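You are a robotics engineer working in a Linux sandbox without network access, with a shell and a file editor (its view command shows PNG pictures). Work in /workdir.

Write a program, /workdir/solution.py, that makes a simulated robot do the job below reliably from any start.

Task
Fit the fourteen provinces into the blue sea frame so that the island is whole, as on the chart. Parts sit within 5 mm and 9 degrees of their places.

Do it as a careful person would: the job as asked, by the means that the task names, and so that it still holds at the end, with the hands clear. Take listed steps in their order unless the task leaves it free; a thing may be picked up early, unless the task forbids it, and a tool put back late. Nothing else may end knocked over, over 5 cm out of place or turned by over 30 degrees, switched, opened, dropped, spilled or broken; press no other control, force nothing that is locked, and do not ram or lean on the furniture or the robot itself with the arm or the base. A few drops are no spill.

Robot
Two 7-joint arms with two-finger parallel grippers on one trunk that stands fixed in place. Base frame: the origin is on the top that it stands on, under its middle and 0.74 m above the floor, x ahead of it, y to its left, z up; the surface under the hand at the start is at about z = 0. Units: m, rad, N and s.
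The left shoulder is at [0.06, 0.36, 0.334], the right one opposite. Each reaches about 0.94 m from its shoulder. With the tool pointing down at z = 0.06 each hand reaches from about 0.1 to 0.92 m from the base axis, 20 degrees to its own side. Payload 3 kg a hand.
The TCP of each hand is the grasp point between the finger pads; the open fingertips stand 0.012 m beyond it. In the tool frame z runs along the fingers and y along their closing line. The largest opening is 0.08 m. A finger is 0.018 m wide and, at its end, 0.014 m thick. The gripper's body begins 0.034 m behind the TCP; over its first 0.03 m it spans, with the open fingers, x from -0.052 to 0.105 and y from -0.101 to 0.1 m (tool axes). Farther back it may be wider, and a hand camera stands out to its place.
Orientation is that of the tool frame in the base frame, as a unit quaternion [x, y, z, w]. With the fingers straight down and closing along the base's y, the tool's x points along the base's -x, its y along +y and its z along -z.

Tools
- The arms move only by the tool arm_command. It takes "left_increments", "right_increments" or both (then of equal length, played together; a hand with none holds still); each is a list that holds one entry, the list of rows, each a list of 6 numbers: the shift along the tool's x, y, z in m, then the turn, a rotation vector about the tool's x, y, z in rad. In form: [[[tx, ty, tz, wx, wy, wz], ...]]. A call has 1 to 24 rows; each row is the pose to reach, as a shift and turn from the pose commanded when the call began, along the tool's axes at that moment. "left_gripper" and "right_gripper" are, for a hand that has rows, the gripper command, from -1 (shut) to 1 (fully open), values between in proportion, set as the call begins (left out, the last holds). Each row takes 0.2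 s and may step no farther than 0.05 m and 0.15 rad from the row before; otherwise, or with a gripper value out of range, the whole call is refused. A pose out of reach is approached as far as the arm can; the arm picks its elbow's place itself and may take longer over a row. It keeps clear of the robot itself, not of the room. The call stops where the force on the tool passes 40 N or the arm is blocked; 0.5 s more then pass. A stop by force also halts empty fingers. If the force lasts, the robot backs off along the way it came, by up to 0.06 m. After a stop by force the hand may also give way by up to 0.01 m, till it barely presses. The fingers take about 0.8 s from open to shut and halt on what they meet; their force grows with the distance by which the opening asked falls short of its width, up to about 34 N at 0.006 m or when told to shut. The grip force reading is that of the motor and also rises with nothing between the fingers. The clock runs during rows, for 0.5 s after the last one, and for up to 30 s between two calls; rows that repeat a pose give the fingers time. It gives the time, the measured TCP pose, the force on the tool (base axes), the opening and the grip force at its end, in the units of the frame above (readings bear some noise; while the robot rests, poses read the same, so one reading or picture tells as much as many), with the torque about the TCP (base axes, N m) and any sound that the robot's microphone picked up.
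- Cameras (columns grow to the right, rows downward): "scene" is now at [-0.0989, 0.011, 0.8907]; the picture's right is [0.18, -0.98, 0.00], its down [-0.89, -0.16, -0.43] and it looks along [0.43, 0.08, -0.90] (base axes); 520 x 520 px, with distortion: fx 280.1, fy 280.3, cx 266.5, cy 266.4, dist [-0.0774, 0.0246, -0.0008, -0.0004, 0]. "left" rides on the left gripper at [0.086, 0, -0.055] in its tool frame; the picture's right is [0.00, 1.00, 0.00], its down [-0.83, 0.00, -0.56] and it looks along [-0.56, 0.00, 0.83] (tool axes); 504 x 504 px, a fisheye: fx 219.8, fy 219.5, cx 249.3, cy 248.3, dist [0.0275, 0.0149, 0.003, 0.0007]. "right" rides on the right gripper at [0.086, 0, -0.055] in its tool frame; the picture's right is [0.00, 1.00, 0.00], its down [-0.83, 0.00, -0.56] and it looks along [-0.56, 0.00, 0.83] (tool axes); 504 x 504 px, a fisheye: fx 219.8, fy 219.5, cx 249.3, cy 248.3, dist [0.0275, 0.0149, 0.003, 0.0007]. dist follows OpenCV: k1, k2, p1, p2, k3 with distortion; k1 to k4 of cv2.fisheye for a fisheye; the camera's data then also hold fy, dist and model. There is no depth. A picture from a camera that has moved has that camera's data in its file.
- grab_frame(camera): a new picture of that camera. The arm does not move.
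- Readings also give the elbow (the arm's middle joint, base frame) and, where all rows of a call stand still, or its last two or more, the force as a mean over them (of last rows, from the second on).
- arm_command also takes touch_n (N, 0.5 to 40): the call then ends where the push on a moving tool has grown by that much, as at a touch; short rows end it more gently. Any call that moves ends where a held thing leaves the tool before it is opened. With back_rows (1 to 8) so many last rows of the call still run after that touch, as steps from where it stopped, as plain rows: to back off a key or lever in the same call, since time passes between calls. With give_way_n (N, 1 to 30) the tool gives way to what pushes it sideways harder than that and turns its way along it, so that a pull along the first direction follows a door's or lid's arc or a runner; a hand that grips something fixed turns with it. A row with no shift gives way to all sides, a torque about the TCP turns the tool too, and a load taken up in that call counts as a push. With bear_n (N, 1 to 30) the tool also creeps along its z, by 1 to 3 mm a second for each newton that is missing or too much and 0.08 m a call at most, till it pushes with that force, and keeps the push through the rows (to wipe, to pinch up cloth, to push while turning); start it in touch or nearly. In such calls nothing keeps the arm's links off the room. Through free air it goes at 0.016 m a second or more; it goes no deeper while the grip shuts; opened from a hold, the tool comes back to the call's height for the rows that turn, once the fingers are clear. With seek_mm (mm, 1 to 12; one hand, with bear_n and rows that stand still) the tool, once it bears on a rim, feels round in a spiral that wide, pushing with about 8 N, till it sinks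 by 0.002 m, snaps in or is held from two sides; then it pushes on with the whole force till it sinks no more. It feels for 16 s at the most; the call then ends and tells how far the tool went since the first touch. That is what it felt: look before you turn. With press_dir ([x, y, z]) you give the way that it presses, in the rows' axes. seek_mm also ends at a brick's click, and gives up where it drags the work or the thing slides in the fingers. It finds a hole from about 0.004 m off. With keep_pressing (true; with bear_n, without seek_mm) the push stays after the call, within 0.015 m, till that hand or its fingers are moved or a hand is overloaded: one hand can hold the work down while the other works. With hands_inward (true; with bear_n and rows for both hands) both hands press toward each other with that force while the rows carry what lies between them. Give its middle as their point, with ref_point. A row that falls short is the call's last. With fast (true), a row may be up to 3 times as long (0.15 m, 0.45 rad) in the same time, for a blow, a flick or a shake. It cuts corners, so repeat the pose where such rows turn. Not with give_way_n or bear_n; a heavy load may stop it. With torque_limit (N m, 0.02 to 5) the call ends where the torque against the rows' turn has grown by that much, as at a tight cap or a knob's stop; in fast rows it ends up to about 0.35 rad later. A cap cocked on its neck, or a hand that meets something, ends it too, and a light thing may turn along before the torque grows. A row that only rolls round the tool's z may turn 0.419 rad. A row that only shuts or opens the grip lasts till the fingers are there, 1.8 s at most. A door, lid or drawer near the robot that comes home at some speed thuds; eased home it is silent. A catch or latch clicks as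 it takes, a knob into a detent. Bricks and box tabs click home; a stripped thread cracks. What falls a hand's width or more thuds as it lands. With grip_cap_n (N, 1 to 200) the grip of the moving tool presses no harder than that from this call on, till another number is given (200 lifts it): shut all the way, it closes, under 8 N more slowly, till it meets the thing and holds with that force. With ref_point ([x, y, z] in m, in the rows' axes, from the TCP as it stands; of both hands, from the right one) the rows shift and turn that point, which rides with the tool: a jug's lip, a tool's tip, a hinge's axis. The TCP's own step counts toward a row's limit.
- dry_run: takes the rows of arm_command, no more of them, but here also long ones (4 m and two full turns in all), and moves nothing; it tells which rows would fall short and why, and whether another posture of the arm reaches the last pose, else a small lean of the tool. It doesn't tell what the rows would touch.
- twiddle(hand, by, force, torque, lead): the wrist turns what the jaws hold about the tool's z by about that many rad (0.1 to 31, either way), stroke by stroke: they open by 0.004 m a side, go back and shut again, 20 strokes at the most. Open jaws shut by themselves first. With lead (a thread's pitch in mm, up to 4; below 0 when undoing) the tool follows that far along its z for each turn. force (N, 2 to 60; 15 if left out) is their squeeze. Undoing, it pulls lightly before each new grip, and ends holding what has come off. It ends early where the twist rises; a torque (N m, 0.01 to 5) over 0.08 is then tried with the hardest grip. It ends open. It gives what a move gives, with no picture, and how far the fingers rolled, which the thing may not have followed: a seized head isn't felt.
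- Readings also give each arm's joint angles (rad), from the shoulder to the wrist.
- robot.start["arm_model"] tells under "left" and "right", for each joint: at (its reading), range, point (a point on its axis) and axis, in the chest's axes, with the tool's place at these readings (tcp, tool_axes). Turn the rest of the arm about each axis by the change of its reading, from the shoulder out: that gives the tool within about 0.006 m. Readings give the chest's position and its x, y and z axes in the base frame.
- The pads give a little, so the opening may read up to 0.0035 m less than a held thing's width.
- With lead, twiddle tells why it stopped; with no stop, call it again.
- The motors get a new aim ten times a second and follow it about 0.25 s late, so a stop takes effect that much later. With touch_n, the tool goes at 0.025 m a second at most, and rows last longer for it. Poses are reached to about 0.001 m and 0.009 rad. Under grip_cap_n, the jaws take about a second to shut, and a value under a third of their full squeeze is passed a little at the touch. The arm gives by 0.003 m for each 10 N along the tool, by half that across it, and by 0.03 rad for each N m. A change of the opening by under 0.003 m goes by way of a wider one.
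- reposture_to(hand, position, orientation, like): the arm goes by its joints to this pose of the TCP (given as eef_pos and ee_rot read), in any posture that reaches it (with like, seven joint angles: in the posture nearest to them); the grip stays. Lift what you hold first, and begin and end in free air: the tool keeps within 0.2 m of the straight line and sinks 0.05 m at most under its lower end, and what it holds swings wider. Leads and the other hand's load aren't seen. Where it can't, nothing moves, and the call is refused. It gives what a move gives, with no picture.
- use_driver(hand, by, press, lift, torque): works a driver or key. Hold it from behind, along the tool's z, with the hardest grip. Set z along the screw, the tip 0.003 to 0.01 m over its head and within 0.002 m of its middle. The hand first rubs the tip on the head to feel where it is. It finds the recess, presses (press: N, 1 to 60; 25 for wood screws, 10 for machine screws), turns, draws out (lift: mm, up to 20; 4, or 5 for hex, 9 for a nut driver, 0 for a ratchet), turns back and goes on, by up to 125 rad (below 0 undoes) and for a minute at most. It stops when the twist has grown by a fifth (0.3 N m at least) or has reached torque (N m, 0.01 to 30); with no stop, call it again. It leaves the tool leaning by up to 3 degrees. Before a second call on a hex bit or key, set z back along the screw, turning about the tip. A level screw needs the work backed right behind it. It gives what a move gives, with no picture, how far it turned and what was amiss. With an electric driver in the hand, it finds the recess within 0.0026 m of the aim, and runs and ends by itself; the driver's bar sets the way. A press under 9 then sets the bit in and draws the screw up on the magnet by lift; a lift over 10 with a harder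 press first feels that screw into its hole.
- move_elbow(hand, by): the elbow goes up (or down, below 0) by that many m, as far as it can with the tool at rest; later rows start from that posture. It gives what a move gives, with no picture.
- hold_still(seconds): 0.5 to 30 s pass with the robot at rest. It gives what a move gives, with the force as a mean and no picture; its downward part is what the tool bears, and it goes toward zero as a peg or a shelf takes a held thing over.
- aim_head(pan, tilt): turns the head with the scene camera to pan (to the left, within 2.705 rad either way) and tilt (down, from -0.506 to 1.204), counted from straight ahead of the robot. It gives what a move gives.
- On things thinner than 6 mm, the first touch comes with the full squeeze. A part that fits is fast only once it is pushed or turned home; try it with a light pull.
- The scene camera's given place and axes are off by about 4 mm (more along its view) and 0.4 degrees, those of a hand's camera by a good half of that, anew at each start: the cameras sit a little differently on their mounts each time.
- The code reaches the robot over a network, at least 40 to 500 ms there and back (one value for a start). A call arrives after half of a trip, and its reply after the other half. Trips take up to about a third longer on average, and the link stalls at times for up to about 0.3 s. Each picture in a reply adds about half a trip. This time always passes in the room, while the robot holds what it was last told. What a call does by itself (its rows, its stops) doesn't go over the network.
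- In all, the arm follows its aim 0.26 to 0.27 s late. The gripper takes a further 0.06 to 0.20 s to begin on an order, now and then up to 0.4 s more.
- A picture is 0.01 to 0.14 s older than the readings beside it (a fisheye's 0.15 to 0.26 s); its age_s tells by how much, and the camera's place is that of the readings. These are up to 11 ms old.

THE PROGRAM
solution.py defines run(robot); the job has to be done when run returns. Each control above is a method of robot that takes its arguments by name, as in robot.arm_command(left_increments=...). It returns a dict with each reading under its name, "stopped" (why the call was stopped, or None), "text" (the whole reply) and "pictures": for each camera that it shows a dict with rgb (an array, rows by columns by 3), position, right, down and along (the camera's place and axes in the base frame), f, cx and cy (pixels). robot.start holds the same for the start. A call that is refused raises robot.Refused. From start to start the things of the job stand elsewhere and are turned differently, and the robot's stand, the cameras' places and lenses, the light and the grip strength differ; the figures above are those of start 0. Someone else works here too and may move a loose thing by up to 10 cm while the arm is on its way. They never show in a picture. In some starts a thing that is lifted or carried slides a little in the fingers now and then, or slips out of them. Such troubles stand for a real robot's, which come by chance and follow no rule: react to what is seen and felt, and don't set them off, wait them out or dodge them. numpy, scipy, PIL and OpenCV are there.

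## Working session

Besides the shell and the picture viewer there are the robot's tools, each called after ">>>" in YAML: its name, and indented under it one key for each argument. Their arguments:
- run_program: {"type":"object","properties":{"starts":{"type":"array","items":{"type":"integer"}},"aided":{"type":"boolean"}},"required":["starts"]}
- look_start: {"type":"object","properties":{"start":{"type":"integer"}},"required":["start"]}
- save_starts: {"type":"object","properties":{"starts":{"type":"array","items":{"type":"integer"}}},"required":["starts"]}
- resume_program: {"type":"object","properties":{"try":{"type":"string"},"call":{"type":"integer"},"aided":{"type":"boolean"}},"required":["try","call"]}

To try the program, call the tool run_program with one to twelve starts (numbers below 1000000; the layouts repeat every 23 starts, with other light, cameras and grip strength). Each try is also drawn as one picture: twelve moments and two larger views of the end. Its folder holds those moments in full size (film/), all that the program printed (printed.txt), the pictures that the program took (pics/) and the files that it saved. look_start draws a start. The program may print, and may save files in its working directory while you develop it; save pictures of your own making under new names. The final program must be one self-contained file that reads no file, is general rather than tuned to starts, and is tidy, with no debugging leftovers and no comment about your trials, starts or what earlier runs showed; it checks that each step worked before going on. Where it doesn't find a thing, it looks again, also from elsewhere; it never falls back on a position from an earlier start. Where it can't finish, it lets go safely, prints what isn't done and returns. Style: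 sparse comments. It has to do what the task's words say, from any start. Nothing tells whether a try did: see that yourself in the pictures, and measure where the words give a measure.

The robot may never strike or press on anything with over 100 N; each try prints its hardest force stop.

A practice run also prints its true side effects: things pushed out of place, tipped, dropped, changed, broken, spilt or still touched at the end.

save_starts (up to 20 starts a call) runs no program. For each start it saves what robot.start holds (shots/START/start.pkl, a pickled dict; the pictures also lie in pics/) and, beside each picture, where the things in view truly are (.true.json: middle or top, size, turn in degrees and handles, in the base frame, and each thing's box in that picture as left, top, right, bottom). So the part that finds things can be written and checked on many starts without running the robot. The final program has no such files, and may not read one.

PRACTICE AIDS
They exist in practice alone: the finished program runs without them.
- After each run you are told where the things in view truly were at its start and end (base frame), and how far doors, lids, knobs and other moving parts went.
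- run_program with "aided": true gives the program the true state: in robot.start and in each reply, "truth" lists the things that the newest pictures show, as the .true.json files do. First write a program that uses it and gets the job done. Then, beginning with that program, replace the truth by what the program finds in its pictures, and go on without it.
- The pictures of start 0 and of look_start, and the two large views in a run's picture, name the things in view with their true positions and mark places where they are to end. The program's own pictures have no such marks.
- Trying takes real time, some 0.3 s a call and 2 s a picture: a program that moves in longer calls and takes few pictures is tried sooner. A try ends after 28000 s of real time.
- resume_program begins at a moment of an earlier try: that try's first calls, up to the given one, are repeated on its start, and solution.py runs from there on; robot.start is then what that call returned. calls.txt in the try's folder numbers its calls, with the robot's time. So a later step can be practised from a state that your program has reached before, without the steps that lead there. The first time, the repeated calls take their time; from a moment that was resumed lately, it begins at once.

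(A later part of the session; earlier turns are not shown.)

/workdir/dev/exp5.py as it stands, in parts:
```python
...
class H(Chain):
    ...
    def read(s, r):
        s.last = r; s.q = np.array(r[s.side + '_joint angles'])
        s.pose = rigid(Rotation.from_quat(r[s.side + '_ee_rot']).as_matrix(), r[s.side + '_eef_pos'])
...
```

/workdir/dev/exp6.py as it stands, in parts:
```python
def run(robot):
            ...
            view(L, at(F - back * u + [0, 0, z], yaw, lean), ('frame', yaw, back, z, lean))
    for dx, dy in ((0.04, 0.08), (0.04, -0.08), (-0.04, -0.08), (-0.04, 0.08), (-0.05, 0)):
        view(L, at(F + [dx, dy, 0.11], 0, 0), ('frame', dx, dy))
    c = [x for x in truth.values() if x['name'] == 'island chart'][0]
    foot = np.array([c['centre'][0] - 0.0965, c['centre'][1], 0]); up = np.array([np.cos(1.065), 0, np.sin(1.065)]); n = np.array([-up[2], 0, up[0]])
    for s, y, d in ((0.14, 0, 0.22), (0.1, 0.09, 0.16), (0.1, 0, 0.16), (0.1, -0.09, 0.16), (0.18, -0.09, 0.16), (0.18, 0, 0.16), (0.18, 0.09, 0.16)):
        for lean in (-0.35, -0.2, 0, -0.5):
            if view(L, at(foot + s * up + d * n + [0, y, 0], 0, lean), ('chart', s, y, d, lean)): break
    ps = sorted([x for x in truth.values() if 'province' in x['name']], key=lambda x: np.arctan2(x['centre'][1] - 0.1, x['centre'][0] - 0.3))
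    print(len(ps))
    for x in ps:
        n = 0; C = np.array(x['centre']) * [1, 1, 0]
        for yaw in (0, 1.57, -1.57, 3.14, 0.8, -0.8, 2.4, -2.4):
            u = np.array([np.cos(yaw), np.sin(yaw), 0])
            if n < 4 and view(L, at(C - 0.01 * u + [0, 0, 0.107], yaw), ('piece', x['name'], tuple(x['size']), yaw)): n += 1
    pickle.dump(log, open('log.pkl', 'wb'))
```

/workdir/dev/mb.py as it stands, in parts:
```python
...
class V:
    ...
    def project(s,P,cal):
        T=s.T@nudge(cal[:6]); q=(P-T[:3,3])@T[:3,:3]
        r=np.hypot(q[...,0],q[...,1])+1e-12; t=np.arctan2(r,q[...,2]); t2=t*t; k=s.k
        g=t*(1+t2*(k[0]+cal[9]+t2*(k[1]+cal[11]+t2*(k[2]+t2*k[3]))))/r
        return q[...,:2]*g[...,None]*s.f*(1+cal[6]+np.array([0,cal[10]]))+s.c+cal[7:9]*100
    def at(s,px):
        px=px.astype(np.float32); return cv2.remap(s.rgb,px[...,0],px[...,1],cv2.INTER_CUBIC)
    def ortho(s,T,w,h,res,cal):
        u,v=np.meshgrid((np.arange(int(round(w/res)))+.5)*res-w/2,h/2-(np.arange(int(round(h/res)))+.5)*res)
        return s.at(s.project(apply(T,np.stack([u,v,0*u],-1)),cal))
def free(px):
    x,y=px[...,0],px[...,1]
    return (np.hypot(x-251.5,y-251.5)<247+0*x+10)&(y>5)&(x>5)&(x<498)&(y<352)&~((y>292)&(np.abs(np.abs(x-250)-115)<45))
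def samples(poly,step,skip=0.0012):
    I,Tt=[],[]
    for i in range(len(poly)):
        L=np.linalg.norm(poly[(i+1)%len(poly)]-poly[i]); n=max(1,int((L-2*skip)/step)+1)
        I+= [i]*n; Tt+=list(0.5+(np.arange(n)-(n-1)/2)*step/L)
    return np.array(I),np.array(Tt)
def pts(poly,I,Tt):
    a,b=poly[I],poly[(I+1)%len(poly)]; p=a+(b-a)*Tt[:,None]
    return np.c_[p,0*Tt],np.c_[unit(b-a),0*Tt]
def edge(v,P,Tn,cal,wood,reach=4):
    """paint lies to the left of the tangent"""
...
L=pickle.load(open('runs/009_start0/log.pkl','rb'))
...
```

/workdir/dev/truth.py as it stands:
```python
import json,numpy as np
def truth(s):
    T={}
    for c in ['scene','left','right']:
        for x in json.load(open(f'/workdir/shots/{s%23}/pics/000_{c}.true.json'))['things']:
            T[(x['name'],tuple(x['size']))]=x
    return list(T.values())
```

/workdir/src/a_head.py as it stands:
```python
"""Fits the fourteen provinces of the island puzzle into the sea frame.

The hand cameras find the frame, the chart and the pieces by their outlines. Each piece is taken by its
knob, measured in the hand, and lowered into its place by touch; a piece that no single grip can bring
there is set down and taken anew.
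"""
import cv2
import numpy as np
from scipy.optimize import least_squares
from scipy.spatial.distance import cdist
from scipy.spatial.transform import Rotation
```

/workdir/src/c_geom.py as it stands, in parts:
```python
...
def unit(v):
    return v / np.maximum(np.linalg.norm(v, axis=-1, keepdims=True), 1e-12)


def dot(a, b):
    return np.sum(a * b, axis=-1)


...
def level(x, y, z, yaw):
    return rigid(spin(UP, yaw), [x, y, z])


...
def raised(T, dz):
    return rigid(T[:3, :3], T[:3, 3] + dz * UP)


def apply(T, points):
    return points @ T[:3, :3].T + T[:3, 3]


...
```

View /workdir/dev/m0.png

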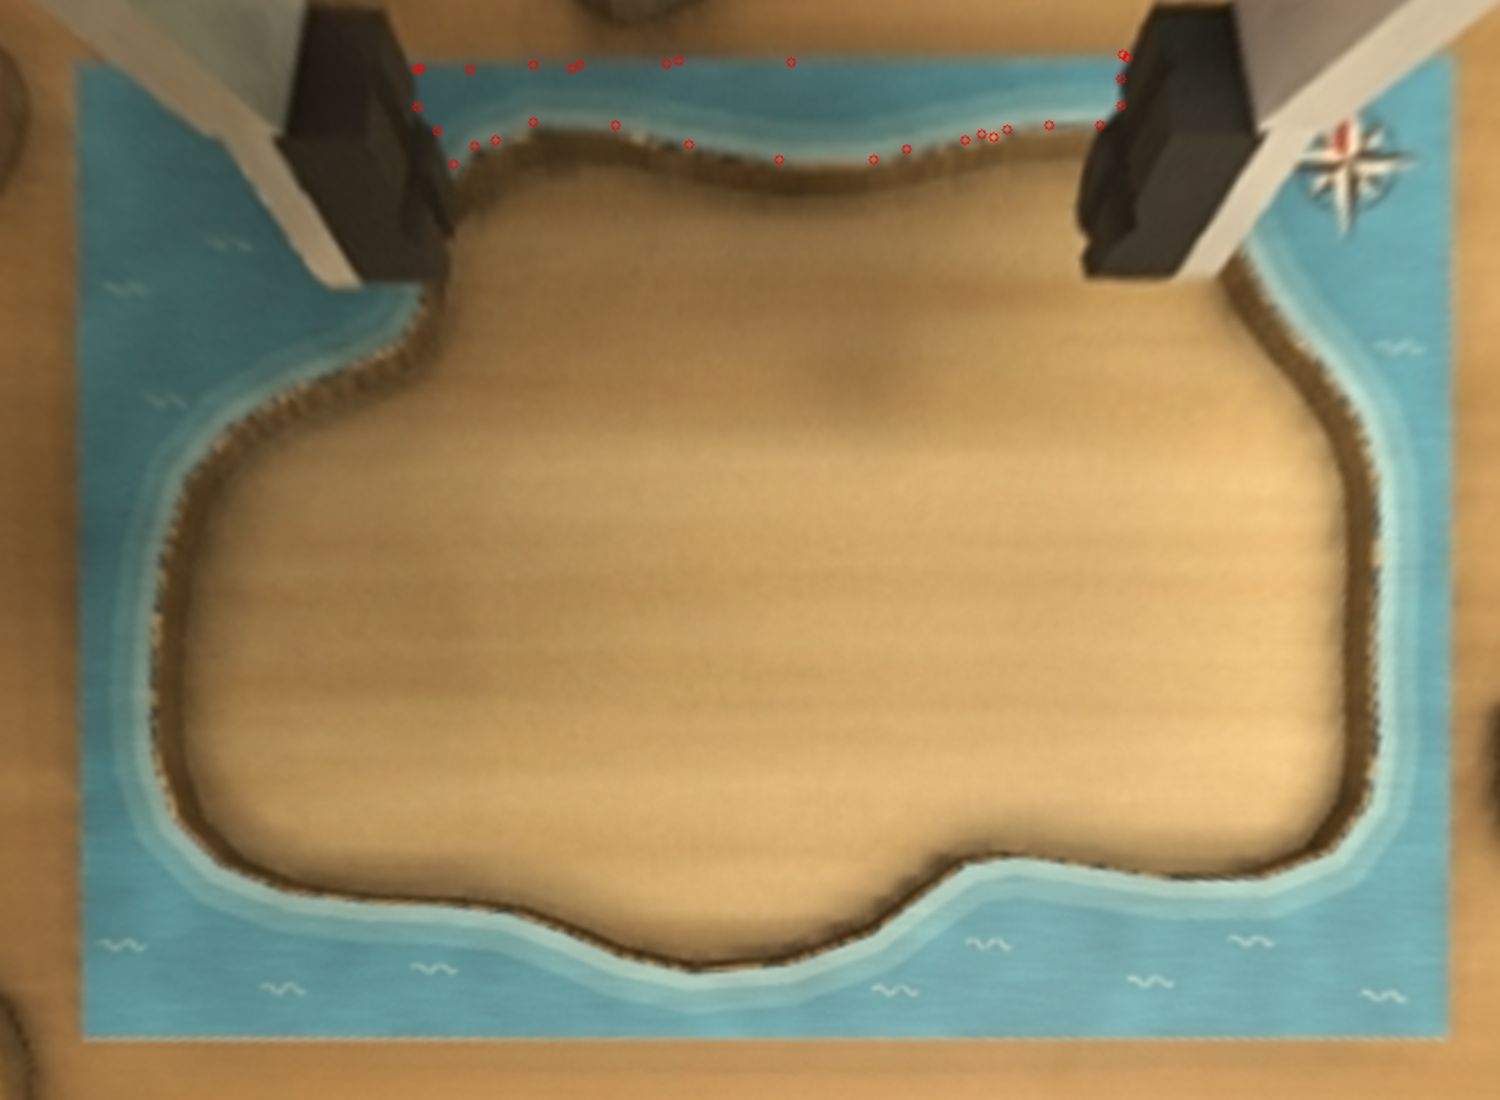

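```bash
cd /workdir; cat > dev/mb1.py <<'E'
exec(open('dev/mb.py').read())
rect=lambda w,h: np.array([[-w,-h],[w,-h],[w,h],[-w,h]])/2
I,Tt=samples(rect(.28,.2),0.003,0.004)
def model(x):
    F=level(0.337+x[12],0.09+x[13],0.018+x[17],-np.pi/2+x[14]); P,Tn=pts(rect(.28+x[15],.2+x[16]),I,Tt); return F,apply(F,P),Tn@F[:3,:3].T
for name,act in (('mount',[0,1,2,3,4,5,12,13,14,15,16]),('+z',[0,1,2,3,4,5,12,13,14,15,16,17]),('+f',[0,1,2,3,4,5,6,12,13,14,15,16]),('+fc',[0,1,2,3,4,5,6,7,8,12,13,14,15,16]),('+fck',[0,1,2,3,4,5,6,7,8,9,12,13,14,15,16]),('all',list(range(18))),('allz',list(range(17)))):
    x=np.zeros(18)
    for reach in (6,3,2):
        F,P,Tn=model(x); obs=[(d['v'],)+edge(d['v'],P,Tn,x[:12],wood,reach) for d in L[:17]]
        def res(y,split=False):
            z=x.copy(); z[act]=y; F,P,Tn=model(z)
            r=[dot(v.project(P[ok],z[:12])-e[ok],n[ok]) for v,e,n,ok in obs]
            return r if split else np.concatenate(r)
        r=least_squares(res,x[act],loss='soft_l1',f_scale=0.3,x_scale=1e-3); x[act]=r.x
    print(name,'rms',np.sqrt(np.mean(r.fun**2)).round(3),'mad',np.median(np.abs(r.fun)).round(3),len(r.fun),x*1000)
    print('   ',np.array([np.median(np.abs(a)) for a in res(r.x,True)]).round(2))
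np.save('dev/cal0.npy',x)
E
python3 dev/mb1.py
```

```text
mount rms 0.24 mad 0.172 2891 [ 1.1391  1.3234 -2.1155  4.8574  4.8     2.7346  0.      0.      0.      0.      0.      0.      0.3081 -0.3381  1.4165 -1.0213 -1.181   0.    ]
    [0.13 0.11 0.2  0.26 0.14 0.09 0.16 0.29 0.17 0.09 0.12 0.15 0.17 0.26 0.19 0.24 0.28]
+z rms 0.238 mad 0.165 2889 [ 1.1435  1.597  -2.4237  5.5409  4.7695  2.7683  0.      0.      0.      0.      0.      0.      0.3054 -0.3392  1.3637 -1.0283 -1.19    0.3768]
    [0.1  0.12 0.22 0.25 0.14 0.07 0.12 0.32 0.17 0.1  0.13 0.18 0.15 0.26 0.17 0.21 0.24]
+f rms 0.24 mad 0.172 2891 [ 1.1415  1.3323 -2.1722  4.8903  4.7862  2.7406  0.279   0.      0.      0.      0.      0.      0.3083 -0.338   1.4074 -1.0091 -1.1666  0.    ]
    [0.12 0.12 0.2  0.25 0.14 0.08 0.15 0.29 0.17 0.09 0.12 0.15 0.17 0.26 0.19 0.23 0.27]
+fc rms 0.227 mad 0.151 2891 [  0.7522   1.2822  -2.1061   5.8096  -3.3431   3.2116   0.1954 -22.4426  -2.5449   0.       0.       0.       0.3075  -0.3551  -0.019   -1.0772  -1.2222   0.    ]
    [0.13 0.12 0.2  0.21 0.13 0.11 0.12 0.28 0.1  0.07 0.14 0.12 0.14 0.15 0.25 0.23 0.27]
+fck rms 0.227 mad 0.146 2890 [  0.7556   1.2537  -2.0131   5.041   -3.3246   3.214    0.5178 -22.3824  -1.3642  -1.0806   0.       0.       0.3122  -0.3552  -0.0354  -1.1422  -1.2866   0.    ]
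    [0.12 0.1  0.21 0.2  0.11 0.09 0.11 0.28 0.1  0.07 0.13 0.14 0.13 0.14 0.24 0.24 0.27]
all rms 0.219 mad 0.143 2889 [  0.7564   1.8997  -2.5196   5.3068  -3.4128   3.2673   1.3893 -22.5603   1.8623  -6.7176  -0.9456   4.5524   0.3094  -0.3556  -0.1132  -1.0284  -1.1943   0.6968]
    [0.11 0.1  0.21 0.23 0.13 0.13 0.1  0.26 0.1  0.06 0.12 0.13 0.13 0.15 0.19 0.19 0.26]
allz rms 0.225 mad 0.144 2891 [  0.7512   1.2698  -2.0431   4.9615  -3.6428   3.2047   2.3401 -23.1863  -1.4615  -6.3674  -0.4523   3.6586   0.3167  -0.3569  -0.0876  -1.1186  -1.2604   0.    ]
    [0.12 0.08 0.2  0.21 0.11 0.12 0.11 0.25 0.1  0.07 0.12 0.14 0.14 0.12 0.25 0.23 0.29]
```

```bash
cd /workdir; cat > dev/mb2.py <<'E'
exec(open('dev/mb.py').read())
rect=lambda w,h: np.array([[-w,-h],[w,-h],[w,h],[-w,h]])/2
x=np.load('dev/cal0.npy'); cal=x[:12]
F=level(0.337+x[12],0.09+x[13],0.018+x[17],-np.pi/2+x[14])
res=0.0002
acc=0;W=0
u,v=np.meshgrid((np.arange(1500)+.5)*res-.15,.11-(np.arange(1100)+.5)*res); P=apply(F,np.stack([u,v,0*u],-1))
for d in L[:17]:
    px=d['v'].project(P,cal); D=P-d['v'].T[:3,3]; r=np.linalg.norm(D,axis=-1)
    w=(free(px)*(np.abs(D[...,2])/r**3)**4); w=cv2.GaussianBlur(cv2.erode(free(px).astype(np.uint8),np.ones((31,31))).astype(np.float32),(0,0),6)*w
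    acc=acc+d['v'].at(px)*w[...,None]; W=W+w
o=(acc/W[...,None]).astype(np.float32)
off=o-(o@wood)[...,None]*wood
m=(off[...,2]>28).astype(np.uint8)
cs,h=cv2.findContours(m,cv2.RETR_CCOMP,cv2.CHAIN_APPROX_NONE)
cs=sorted(cs,key=cv2.contourArea)[::-1]
c=cv2.approxPolyDP(cs[1],1.7,True)[:,0]
print(len(c),cv2.contourArea(cs[0])*res**2)
coast=np.c_[(c[:,0]+.5)*res-0.15,0.11-(c[:,1]+.5)*res]
if cv2.contourArea(coast.astype(np.float32),True)>0: coast=coast[::-1]
np.save('dev/coast0.npy',coast); np.save('dev/frame_mosaic.npy',o)
im=np.clip(o,0,255).astype(np.uint8).copy()
for p in c: cv2.circle(im,tuple(map(int,p)),4,(255,0,0),1)
cv2.imwrite('dev/m0.png',im[...,::-1])
E
python3 dev/mb2.py
```

```text
52 0.05541192
```

View /workdir/dev/m0.png

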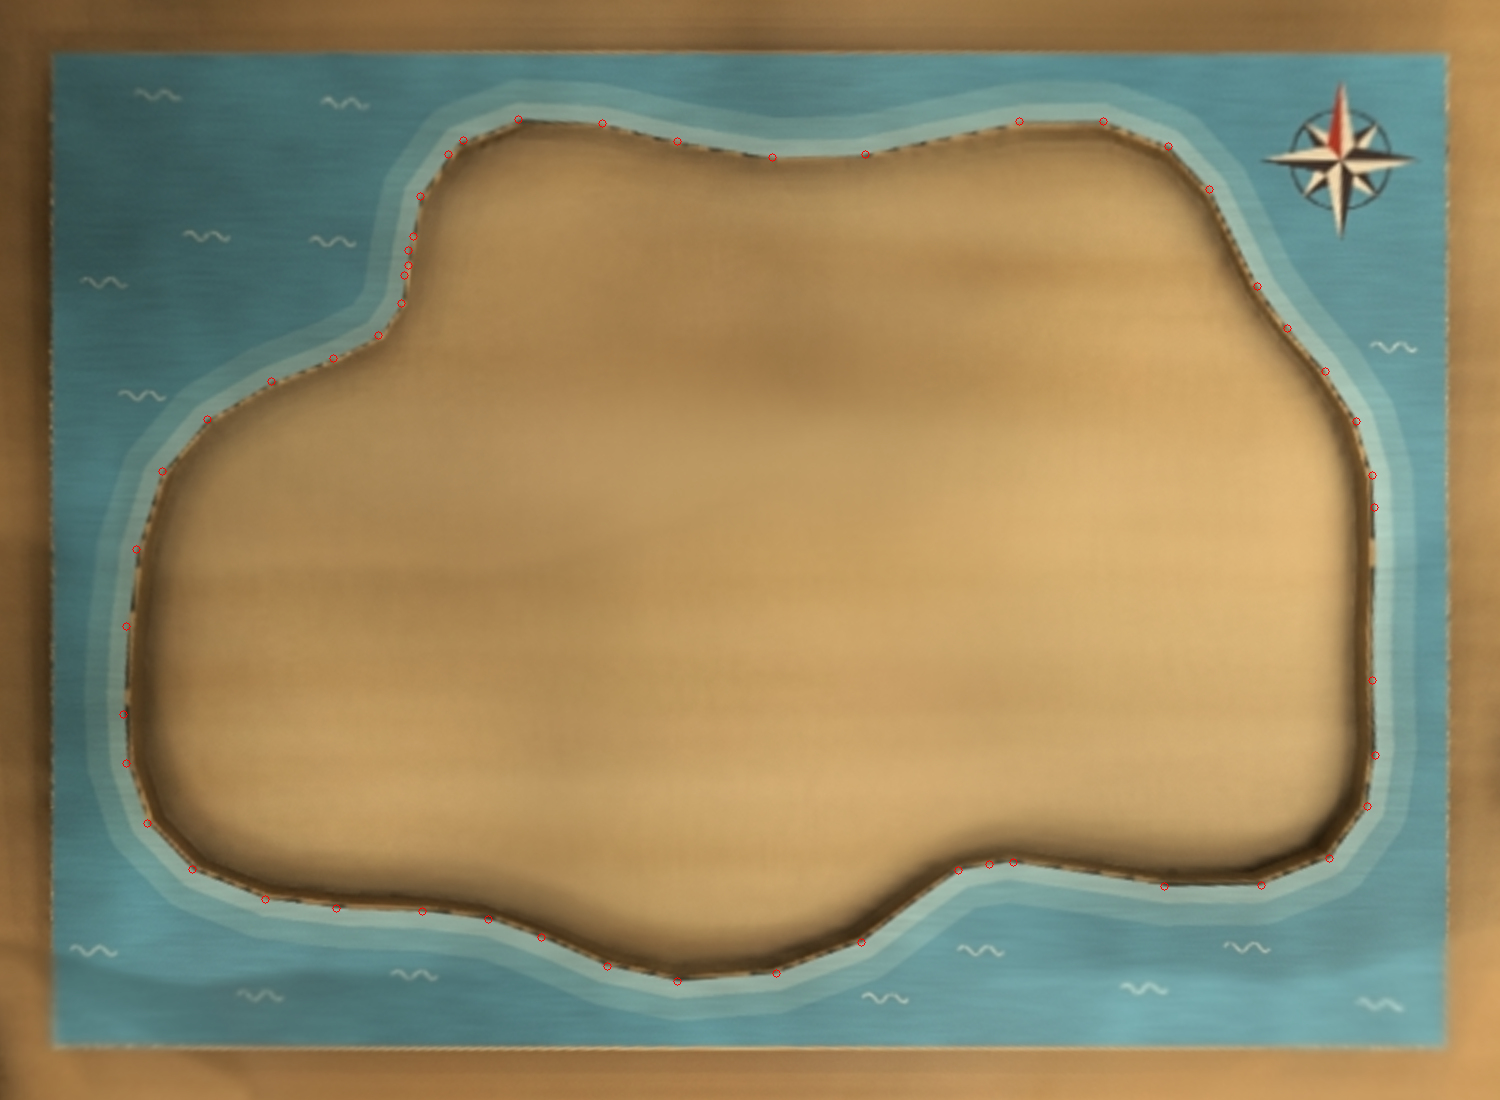

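```bash
cd /workdir; cat >> dev/mb.py <<'E'
rect=lambda w,h: np.array([[-w,-h],[w,-h],[w,h],[-w,h]])/2
def segdist(p,poly):
    a=poly; b=np.roll(poly,-1,0); d=b-a
    t=np.clip(dot(p[:,None]-a,d)/dot(d,d),0,1); e=np.linalg.norm(p[:,None]-a-t[...,None]*d,axis=-1)
    j=e.argmin(1); r=np.arange(len(p)); sg=np.sign(d[j,0]*(p-a[j])[:,1]-d[j,1]*(p-a[j])[:,0])
    return -sg*e[r,j],j     # positive to the right (outside of the paint)
def backproject(v,px,T,cal,guess):
    g=guess.copy()
    for _ in range(3):
        f=lambda g: v.project(apply(T,np.c_[g,0*g[:,0]]),cal)
        p=f(g); J=np.stack([(f(g+[1e-5,0])-p)/1e-5,(f(g+[0,1e-5])-p)/1e-5],-1)
        g=g+np.linalg.solve(J,(px-p)[...,None])[...,0]
    return g
def fitpoly(poly,cloud,w):
    p0=poly.copy()
    r=least_squares(lambda y: np.r_[segdist(cloud,y.reshape(-1,2))[0]*w*1e3,(y-p0.ravel())*30],poly.ravel(),loss='soft_l1',f_scale=0.1,x_scale=1e-3,max_nfev=12)
    return r.x.reshape(-1,2)
def prune(poly,tol):
    while True:
        a,b=np.roll(poly,1,0),np.roll(poly,-1,0); d=unit(b-a); h=np.abs(d[:,0]*(poly-a)[:,1]-d[:,1]*(poly-a)[:,0])
        if h.min()>tol: return poly
        poly=np.delete(poly,h.argmin(),0)
E
cat > dev/mb3.py <<'E'
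exec(open('dev/mb.py').read())
x=np.load('dev/cal0.npy'); cal=x[:12]; coast=np.load('dev/coast0.npy')
F=level(0.337+x[12],0.09+x[13],0.018,-np.pi/2+x[14]); R=rect(.28+x[15],.2+x[16])
per=np.zeros((17,6))
for it in range(3):
    I,Tt=samples(coast,0.001,0.0005); P,Tn=pts(coast,I,Tt); cloud=[];W=[]
    for d,p in zip(L[:17],per):
        c=cal+np.r_[p,np.zeros(6)]
        Pw=apply(F,P); e,n,ok=edge(d['v'],Pw,Tn@F[:3,:3].T,c,wood,2)
        dist=np.linalg.norm(Pw-d['v'].T[:3,3],axis=1); ok&=dist<0.15
        cloud.append(backproject(d['v'],e[ok],F,c,P[ok,:2])); W.append(0.1/dist[ok])
    cloud=np.vstack(cloud);W=np.concatenate(W)
    coast=fitpoly(coast,cloud,W); coast=fitpoly(prune(coast,0.00022),cloud,W)
    print(len(coast),'mad mm',np.median(np.abs(segdist(cloud,coast)[0]))*1e3)
    PT=[pts(q,*samples(q,0.004,0.002)) for q in (coast,R)]; P=np.vstack([a for a,b in PT]); Tn=np.vstack([b for a,b in PT])
    obs=[(d['v'],)+edge(d['v'],apply(F,P),Tn@F[:3,:3].T,cal,wood,2) for d in L[:17]]
    def res(y,split=False,pv=True):
        c=y[:12]; G=F@level(y[12],y[13],0,y[14]); Pw=apply(G,P)
        r=[dot(v.project(Pw[ok],c+np.r_[y[16+6*i:22+6*i],np.zeros(6)])-e[ok],n[ok])+y[15] for i,(v,e,n,ok) in enumerate(obs)]
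        return r if split else np.concatenate(r+[(y[16:].reshape(-1,6)/[3e-4,3e-4,3e-4,1e-3,1e-3,1e-3]).ravel()*0.4,y[10:12]*1e3])
    r=least_squares(res,np.r_[cal,0,0,0,0,per.ravel()],loss='soft_l1',f_scale=0.3,x_scale=1e-3,max_nfev=10); y=r.x
    cal=y[:12]; F=F@level(y[12],y[13],0,y[14]); per=y[16:].reshape(-1,6)
    print(y[:16]*1000); print(np.array([np.median(np.abs(a)) for a in res(y,True)]).round(2))
print(per*1000); print(F)
pickle.dump((cal,F,R,coast),open('dev/frame.pkl','wb'))
E
python3 dev/mb3.py
```

```text
48 mad mm 0.09887312953621216
[ 1.3103  1.2604 -2.4349  4.2423 -0.0373  2.7537  0.5552 -9.957   0.1862  3.6426  0.1279 -2.5365 -0.154  -0.0907 -0.0489 15.6319]
[0.13 0.13 0.14 0.12 0.16 0.16 0.14 0.12 0.14 0.12 0.15 0.14 0.18 0.18 0.18 0.18 0.14]
47 mad mm 0.049746083304403665
[ 1.382   1.0589 -2.2765  5.2596  1.2193  3.2169  1.4654 -6.1345 -5.2978 -1.4995 -0.187   0.0925  0.0265  0.0058 -0.2967 82.9445]
[0.08 0.06 0.09 0.06 0.07 0.07 0.08 0.07 0.09 0.07 0.07 0.06 0.09 0.08 0.1  0.1  0.07]
47 mad mm 0.04951072721034235
[ 1.3912  1.0567 -2.2699  5.2474  1.2463  3.2008  1.5719 -5.9422 -5.2308 -1.683  -0.1654  0.1194  0.0041 -0.0223  0.0405 72.3009]
[0.08 0.07 0.09 0.06 0.07 0.07 0.07 0.06 0.08 0.06 0.07 0.08 0.08 0.11 0.1  0.12 0.07]
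[[ 0.1027  0.2164 -0.1715  1.2937 -0.0297  0.1631]
 [ 0.148  -0.0873 -0.042   0.8147  0.0458  0.2595]
 [ 0.0336  0.1515  0.1355  0.3239 -0.9003  0.6154]
 [ 0.2057  0.139  -0.0636 -0.0964  0.7544 -0.1295]
 [-0.0066 -0.1265  0.0145 -0.2703  0.5249 -0.3286]
 [-0.0884  0.0756  0.015  -0.77    0.9807 -0.1378]
 [ 0.0685  0.0638 -0.1237 -0.2734  0.0239  0.0698]
 [ 0.0259  0.0629 -0.3497 -1.0915 -0.9928  0.1375]
 [ 0.0645 -0.027   0.0703 -1.696  -0.894  -0.3672]
 [ 0.0212  0.0074 -0.1721  1.042  -0.1871  0.1494]
 [-0.0644 -0.1886 -0.065   0.3901  0.0115 -0.4459]
 [-0.146   0.0585 -0.0101 -0.2986 -0.1456 -0.6204]
 [-0.564  -0.09    0.0265 -0.4938  1.9682  0.665 ]
 [ 0.0644  0.0219 -0.0336 -0.219  -1.7922 -0.3787]
 [-0.0153 -0.0265  0.221   0.9726 -0.0414 -0.4142]
 [-0.1316 -0.1454  0.3381  0.2122  0.8233  0.72  ]
 [-0.0275 -0.091   0.3915  0.098  -0.0577  0.2158]]
[[-0.0004  1.      0.      0.3372]
 [-1.     -0.0004  0.      0.0898]
 [ 0.      0.      1.      0.018 ]
 [ 0.      0.      0.      1.    ]]
```

```bash
cd /workdir; cat > dev/mb4.py <<'E'
exec(open('dev/mb.py').read())
from truth import truth
cal,F,R,coast=pickle.load(open('dev/frame.pkl','rb'))
out=[]; ims=[]
res=0.0002; Z=0.007
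for t in truth(0):
    if 'province' not in t['name']: continue
    ds=[d for d in L if d['tag'][0]=='piece' and d['tag'][1:3]==(t['name'],tuple(t['size']))]
    T0=level(*t['centre'][:2],Z,np.radians(t['yaw']))
    o=np.mean([d['v'].ortho(T0,.09,.09,res,cal) for d in ds],0)
    off=o-(o@wood)[...,None]*wood
    yy,xx=np.mgrid[:450,:450]; rr=np.hypot(xx-225,yy-225)*res
    dcol=np.median(off[(rr>.014)&(rr<.018)],0); a=(off@unit(dcol))/np.linalg.norm(o,axis=-1); a0=np.median(a[(rr>.014)&(rr<.018)])
    m=cv2.morphologyEx(((a>0.55*a0)|((off@unit(np.array([-1,0,1.])))>40)).astype(np.uint8),cv2.MORPH_CLOSE,np.ones((5,5)))
    c=max(cv2.findContours(m,cv2.RETR_EXTERNAL,cv2.CHAIN_APPROX_NONE)[0],key=cv2.contourArea)
    c=cv2.approxPolyDP(c,1.5,True)[:,0]
    poly=np.c_[(c[:,0]+.5)*res-.045,.045-(c[:,1]+.5)*res]
    if cv2.contourArea(poly.astype(np.float32),True)<0: poly=poly[::-1]
    Ts=[T0.copy() for d in ds]
    for it in range(4):
        P,Tn=pts(poly,*samples(poly,0.0005,0.0008)); cloud=[]
        for i,d in enumerate(ds):
            e,n,ok=edge(d['v'],apply(Ts[i],P),Tn@Ts[i][:3,:3].T,cal,wood,3)
            if it:
                r=least_squares(lambda y: dot(d['v'].project(apply(Ts[i]@level(y[0],y[1],0,y[2]),P[ok]),cal)-e[ok],n[ok]),np.zeros(3),loss='soft_l1',f_scale=.2,x_scale=1e-3)
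                Ts[i]=Ts[i]@level(r.x[0],r.x[1],0,r.x[2])
            cloud.append(backproject(d['v'],e[ok],Ts[i],cal,P[ok,:2]))
        cloud=np.vstack(cloud); poly=fitpoly(poly,cloud,1); poly=fitpoly(prune(poly,0.0003),cloud,1)
    ks=[]
    for T,d in zip(Ts,ds):
        K=raised(T,0.026-Z); ko=d['v'].ortho(K,.04,.04,res,cal); ka=((ko-(ko@wood)[...,None]*wood)@unit(dcol))/np.linalg.norm(ko,axis=-1)
        disc=np.zeros((81,81),np.float32); cv2.circle(disc,(40,40),32,1,-1)
        s=cv2.matchTemplate(np.clip(ka/a0,0,1).astype(np.float32),disc,cv2.TM_CCOEFF); j=np.unravel_index(s.argmin(),s.shape)
        k=np.array([(j[1]+40.5)*res-.02,.02-(j[0]+40.5)*res])
        an=np.linspace(0,2*np.pi,60,endpoint=False); U=np.c_[np.cos(an),np.sin(an),0*an]; Tn=np.c_[np.sin(an),-np.cos(an),0*an]
        e,n,ok=edge(d['v'],apply(K,np.r_[k,0]+U*.0065),Tn@K[:3,:3].T,cal,wood,3)
        r=least_squares(lambda y: dot(d['v'].project(apply(K,np.r_[y[:2],0]+U[ok]*y[2]),cal)-e[ok],n[ok]),np.r_[k,.0065],loss='soft_l1',f_scale=.2,x_scale=1e-3)
        ks.append(r.x)
    ks=np.array(ks); M=cv2.moments(poly.astype(np.float32)*1000)
    print(t['name'][:6],t['size'][:2],len(poly),'mad %.3f'%(np.median(np.abs(segdist(cloud,poly)[0]))*1e3),'size',np.ptp(poly,axis=0)*1e3,'mid',(poly.max(0)+poly.min(0))*500,'knob',ks.mean(0)*1e3,ks.std(0)[:2].max().round(5),'centroid',np.array([M['m10'],M['m01']])/M['m00'])
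    out.append(dict(name=t['name'].split()[0],size=t['size'],poly=poly,knob=ks.mean(0)[:2],Ts=Ts,col=np.median(o[(rr>.014)&(rr<.018)],0)))
    im=np.clip(o,0,255).astype(np.uint8).copy()
    pp=np.c_[(poly[:,0]+.045)/res-.5,(.045-poly[:,1])/res-.5]
    for p in pp: cv2.circle(im,tuple(map(int,np.round(p))),2,(0,0,255),-1)
    ims.append(im[35:-35,35:-35])
pickle.dump(out,open('dev/pieces.pkl','wb'))
ims+=[ims[0]*0]*2
cv2.imwrite('dev/m0.png',np.vstack([np.hstack(ims[i*4:i*4+4]) for i in range(4)])[...,::-1])
E
python3 dev/mb4.py
```

```text
yellow [0.056, 0.051] 23 mad 0.081 size [58.2108 52.0637] mid [-1.5996 -0.1354] knob [2.3356 0.3352 6.7945] 0.00021 centroid [2.322  0.4931]
green  [0.059, 0.061] 18 mad 0.036 size [58.2114 60.6622] mid [-0.0664  0.1669] knob [-1.8897  3.6449  7.0361] 0.0002 centroid [-1.9821  3.7853]
pink p [0.07, 0.049] 13 mad 0.034 size [70.2139 48.8815] mid [-0.8628  0.232 ] knob [-1.9576  2.0986  6.9168] 0.00017 centroid [-1.9131  2.3592]
orange [0.064, 0.063] 36 mad 0.058 size [65.8548 63.2665] mid [-1.3491 -0.4376] knob [-0.5102 -3.2322  6.7786] 0.0002 centroid [-0.6682 -3.1552]
purple [0.059, 0.053] 16 mad 0.042 size [58.5758 52.0593] mid [-0.741   0.1526] knob [-3.239   1.146   7.0445] 0.00011 centroid [-2.89    1.2973]
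red pr [0.062, 0.049] 22 mad 0.051 size [61.8707 41.6945] mid [0.231 3.475] knob [1.4392 1.6197 6.9543] 0.00018 centroid [0.0366 3.7732]
teal p [0.063, 0.062] 17 mad 0.031 size [62.5858 61.7066] mid [-0.1127  0.1059] knob [-1.1577 -3.8036  7.0752] 0.00013 centroid [-1.2913 -4.036 ]
yellow [0.062, 0.06] 33 mad 0.073 size [95.0981 62.0228] mid [-15.897   -0.4291] knob [1.9866 2.5588 6.8356] 0.00028 centroid [2.2552 2.9892]
green  [0.06, 0.064] 15 mad 0.042 size [59.6259 63.3924] mid [0.857  0.3214] knob [ 0.6778 -2.835   7.0237] 0.00021 centroid [ 0.6848 -2.6657]
pink p [0.062, 0.054] 16 mad 0.043 size [62.0685 53.839 ] mid [-0.1516 -0.0425] knob [ 0.3854 -0.1203  6.9194] 0.00014 centroid [ 0.258  -0.0326]
orange [0.065, 0.051] 52 mad 0.068 size [73.6428 66.9385] mid [-1.0105 -4.2902] knob [ 3.5705 -2.2998  6.9174] 0.00016 centroid [ 3.9919 -0.4117]
red pr [0.057, 0.053] 28 mad 0.065 size [56.3824 53.4972] mid [-0.5577 -0.2621] knob [-0.7385  1.3945  6.9177] 0.00019 centroid [-0.7554  1.266 ]
purple [0.055, 0.064] 16 mad 0.043 size [54.9625 64.5471] mid [0.3161 0.489 ] knob [3.6637 0.7882 7.0309] 0.0002 centroid [3.7348 0.853 ]
teal p [0.044, 0.062] 14 mad 0.052 size [43.6572 61.6986] mid [-0.7919  0.3754] knob [0.0388 0.0363 7.036 ] 0.00021 centroid [ 0.0951 -0.0024]
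```

View /workdir/dev/m0.png

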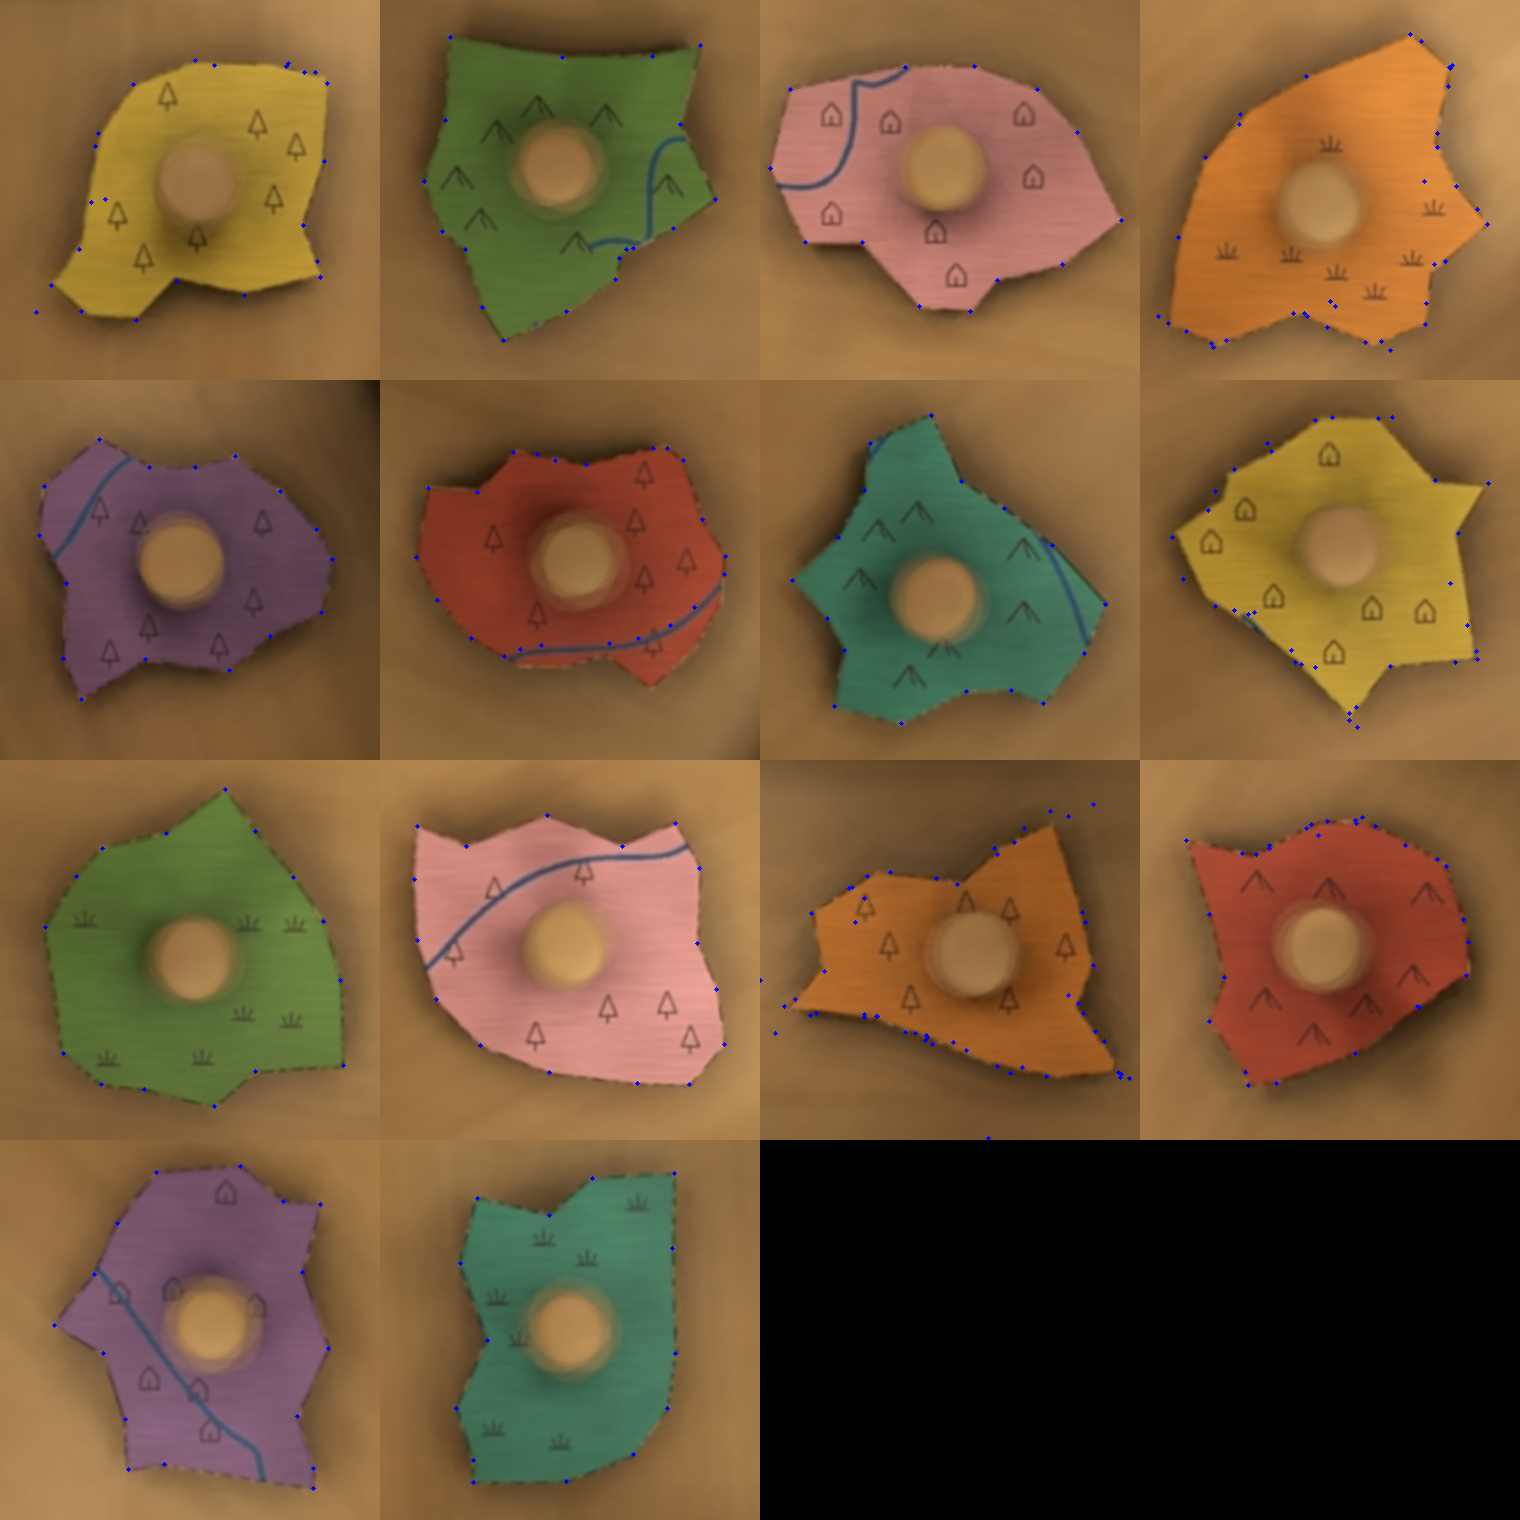

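```bash
cd /workdir; python3 - <<'E'
s=open('dev/mb4.py').read()
s=s.replace("out=[]; ims=[]","""out=[]; ims=[]
SEED={0:[(52,285),(82,314),(137,319),(177,281),(244,294),(320,277),(303,225),(324,161),(327,80),(287,66),(196,62),(133,85),(98,135),(80,249)],
3:[(1169,322),(1215,345),(1303,314),(1375,344),(1425,324),(1431,268),(1487,224),(1437,147),(1450,67),(1411,34),(1307,77),(1242,115),(1206,157),(1179,237)],
5:[(417,557),(437,600),(471,638),(520,666),(570,665),(608,655),(652,687),(690,650),(722,600),(725,556),(702,519),(683,460),(667,447),(586,464),(514,452),(477,492),(428,488)],
7:[(1173,535),(1207,598),(1295,660),(1352,716),(1389,667),(1476,658),(1458,533),(1485,486),(1435,481),(1380,418),(1320,418),(1232,472),(1222,500)],
10:[(790,1006),(870,1017),(997,1066),(1058,1078),(1117,1073),(1077,1003),(1092,965),(1083,912),(1052,822),(998,850),(960,883),(878,872),(812,913),(823,970)],
11:[(1187,840),(1209,914),(1224,977),(1210,1021),(1249,1086),(1276,1083),(1355,1053),(1469,974),(1466,919),(1446,866),(1405,845),(1360,820),(1315,824),(1256,854)]}""")
s=s.replace("    poly=np.c_[(c[:,0]+.5)*res-.045","    if len(out) in SEED: c=np.array(SEED[len(out)])%380+35\n    poly=np.c_[(c[:,0]+.5)*res-.045")
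s=s.replace("for p in pp: cv2.circle","cv2.polylines(im,[np.round(pp*16).astype(np.int32)],True,(255,255,255),1,cv2.LINE_AA,4)\n    for p in pp: cv2.circle")
s=s.replace("    ks=[]\n","""    ks=[]
    P,Tn=pts(poly,*samples(poly,0.001,0.0008)); ob=[edge(d['v'],apply(T,P),Tn@T[:3,:3].T,cal,wood,2) for d,T in zip(ds,Ts)]
    r=least_squares(lambda y: np.concatenate([dot(d['v'].project(apply(T0@level(*y[:4]),P[ok]*y[4]),cal)-e[ok],n[ok]) for d,(e,n,ok) in zip(ds,ob)]),[0,0,0,0,1],x_scale=1e-3,loss='soft_l1',f_scale=.2); print('      z',r.x)
""")
open('dev/mb4.py','w').write(s)
E
python3 dev/mb4.py
```

```text
      z [ 0.0001 -0.      0.0012  0.0003  0.9874]
yellow [0.056, 0.051] 14 mad 0.100 size [55.2231 52.205 ] mid [-0.0757 -0.0537] knob [2.3429 0.3655 6.7931] 0.0002 centroid [2.301  0.5125]
      z [0.     0.     0.0003 0.     0.9973]
green  [0.059, 0.061] 18 mad 0.036 size [58.2114 60.6622] mid [-0.0664  0.1669] knob [-1.8897  3.6449  7.0361] 0.0002 centroid [-1.9821  3.7853]
      z [-0.     -0.0001  0.0017 -0.0002  0.9837]
pink p [0.07, 0.049] 13 mad 0.034 size [70.2139 48.8815] mid [-0.8628  0.232 ] knob [-1.9576  2.0986  6.9168] 0.00017 centroid [-1.9131  2.3592]
      z [ 0.0001 -0.      0.0011 -0.0004  0.9888]
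orange [0.064, 0.063] 14 mad 0.108 size [63.8858 62.4203] mid [-0.3709  0.1896] knob [-0.5078 -3.2525  6.7772] 0.00019 centroid [-0.6462 -3.1107]
      z [-0.0001 -0.      0.0012 -0.0002  0.9887]
purple [0.059, 0.053] 16 mad 0.042 size [58.5758 52.0593] mid [-0.741   0.1526] knob [-3.239   1.146   7.0445] 0.00011 centroid [-2.89    1.2973]
      z [-0.      0.      0.0008  0.0003  0.9918]
red pr [0.062, 0.049] 16 mad 0.084 size [62.1076 48.562 ] mid [0.3588 0.3799] knob [1.4463 1.6012 6.9534] 0.00019 centroid [1.5149 1.9609]
      z [-0.     -0.     -0.0004 -0.0002  1.0039]
teal p [0.063, 0.062] 17 mad 0.031 size [62.5858 61.7066] mid [-0.1127  0.1059] knob [-1.1577 -3.8036  7.0752] 0.00013 centroid [-1.2913 -4.036 ]
      z [-0.     -0.     -0.0002  0.0008  1.0018]
yellow [0.062, 0.06] 13 mad 0.177 size [63.2627 60.3491] mid [0.0928 0.4017] knob [2.0294 2.5431 6.8348] 0.00029 centroid [2.2765 2.8859]
      z [ 0.     -0.0001  0.0017 -0.0004  0.9837]
green  [0.06, 0.064] 15 mad 0.042 size [59.6259 63.3924] mid [0.857  0.3214] knob [ 0.6778 -2.835   7.0237] 0.00021 centroid [ 0.6848 -2.6657]
      z [-0.     -0.      0.     -0.      0.9994]
pink p [0.062, 0.054] 16 mad 0.043 size [62.0685 53.839 ] mid [-0.1516 -0.0425] knob [ 0.3854 -0.1203  6.9194] 0.00014 centroid [ 0.258  -0.0326]
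      z [-0.0001 -0.0001  0.0019 -0.0003  0.9811]
orange [0.065, 0.051] 14 mad 0.147 size [66.8913 51.3385] mid [0.5156 0.0679] knob [ 3.554  -2.2419  6.918 ] 0.00015 centroid [ 3.7239 -1.9709]
      z [ 0.      0.0001  0.0016 -0.0005  0.9844]
red pr [0.057, 0.053] 14 mad 0.078 size [56.2923 52.4064] mid [-0.602  -0.5854] knob [-0.755   1.3947  6.9159] 0.00019 centroid [-0.748   1.2836]
      z [-0.     -0.      0.0014 -0.      0.9858]
purple [0.055, 0.064] 16 mad 0.043 size [54.9625 64.5471] mid [0.3161 0.489 ] knob [3.6637 0.7882 7.0309] 0.0002 centroid [3.7348 0.853 ]
      z [-0.     -0.      0.001   0.0003  0.9896]
teal p [0.044, 0.062] 14 mad 0.052 size [43.6572 61.6986] mid [-0.7919  0.3754] knob [0.0388 0.0363 7.036 ] 0.00021 centroid [ 0.0951 -0.0024]
```

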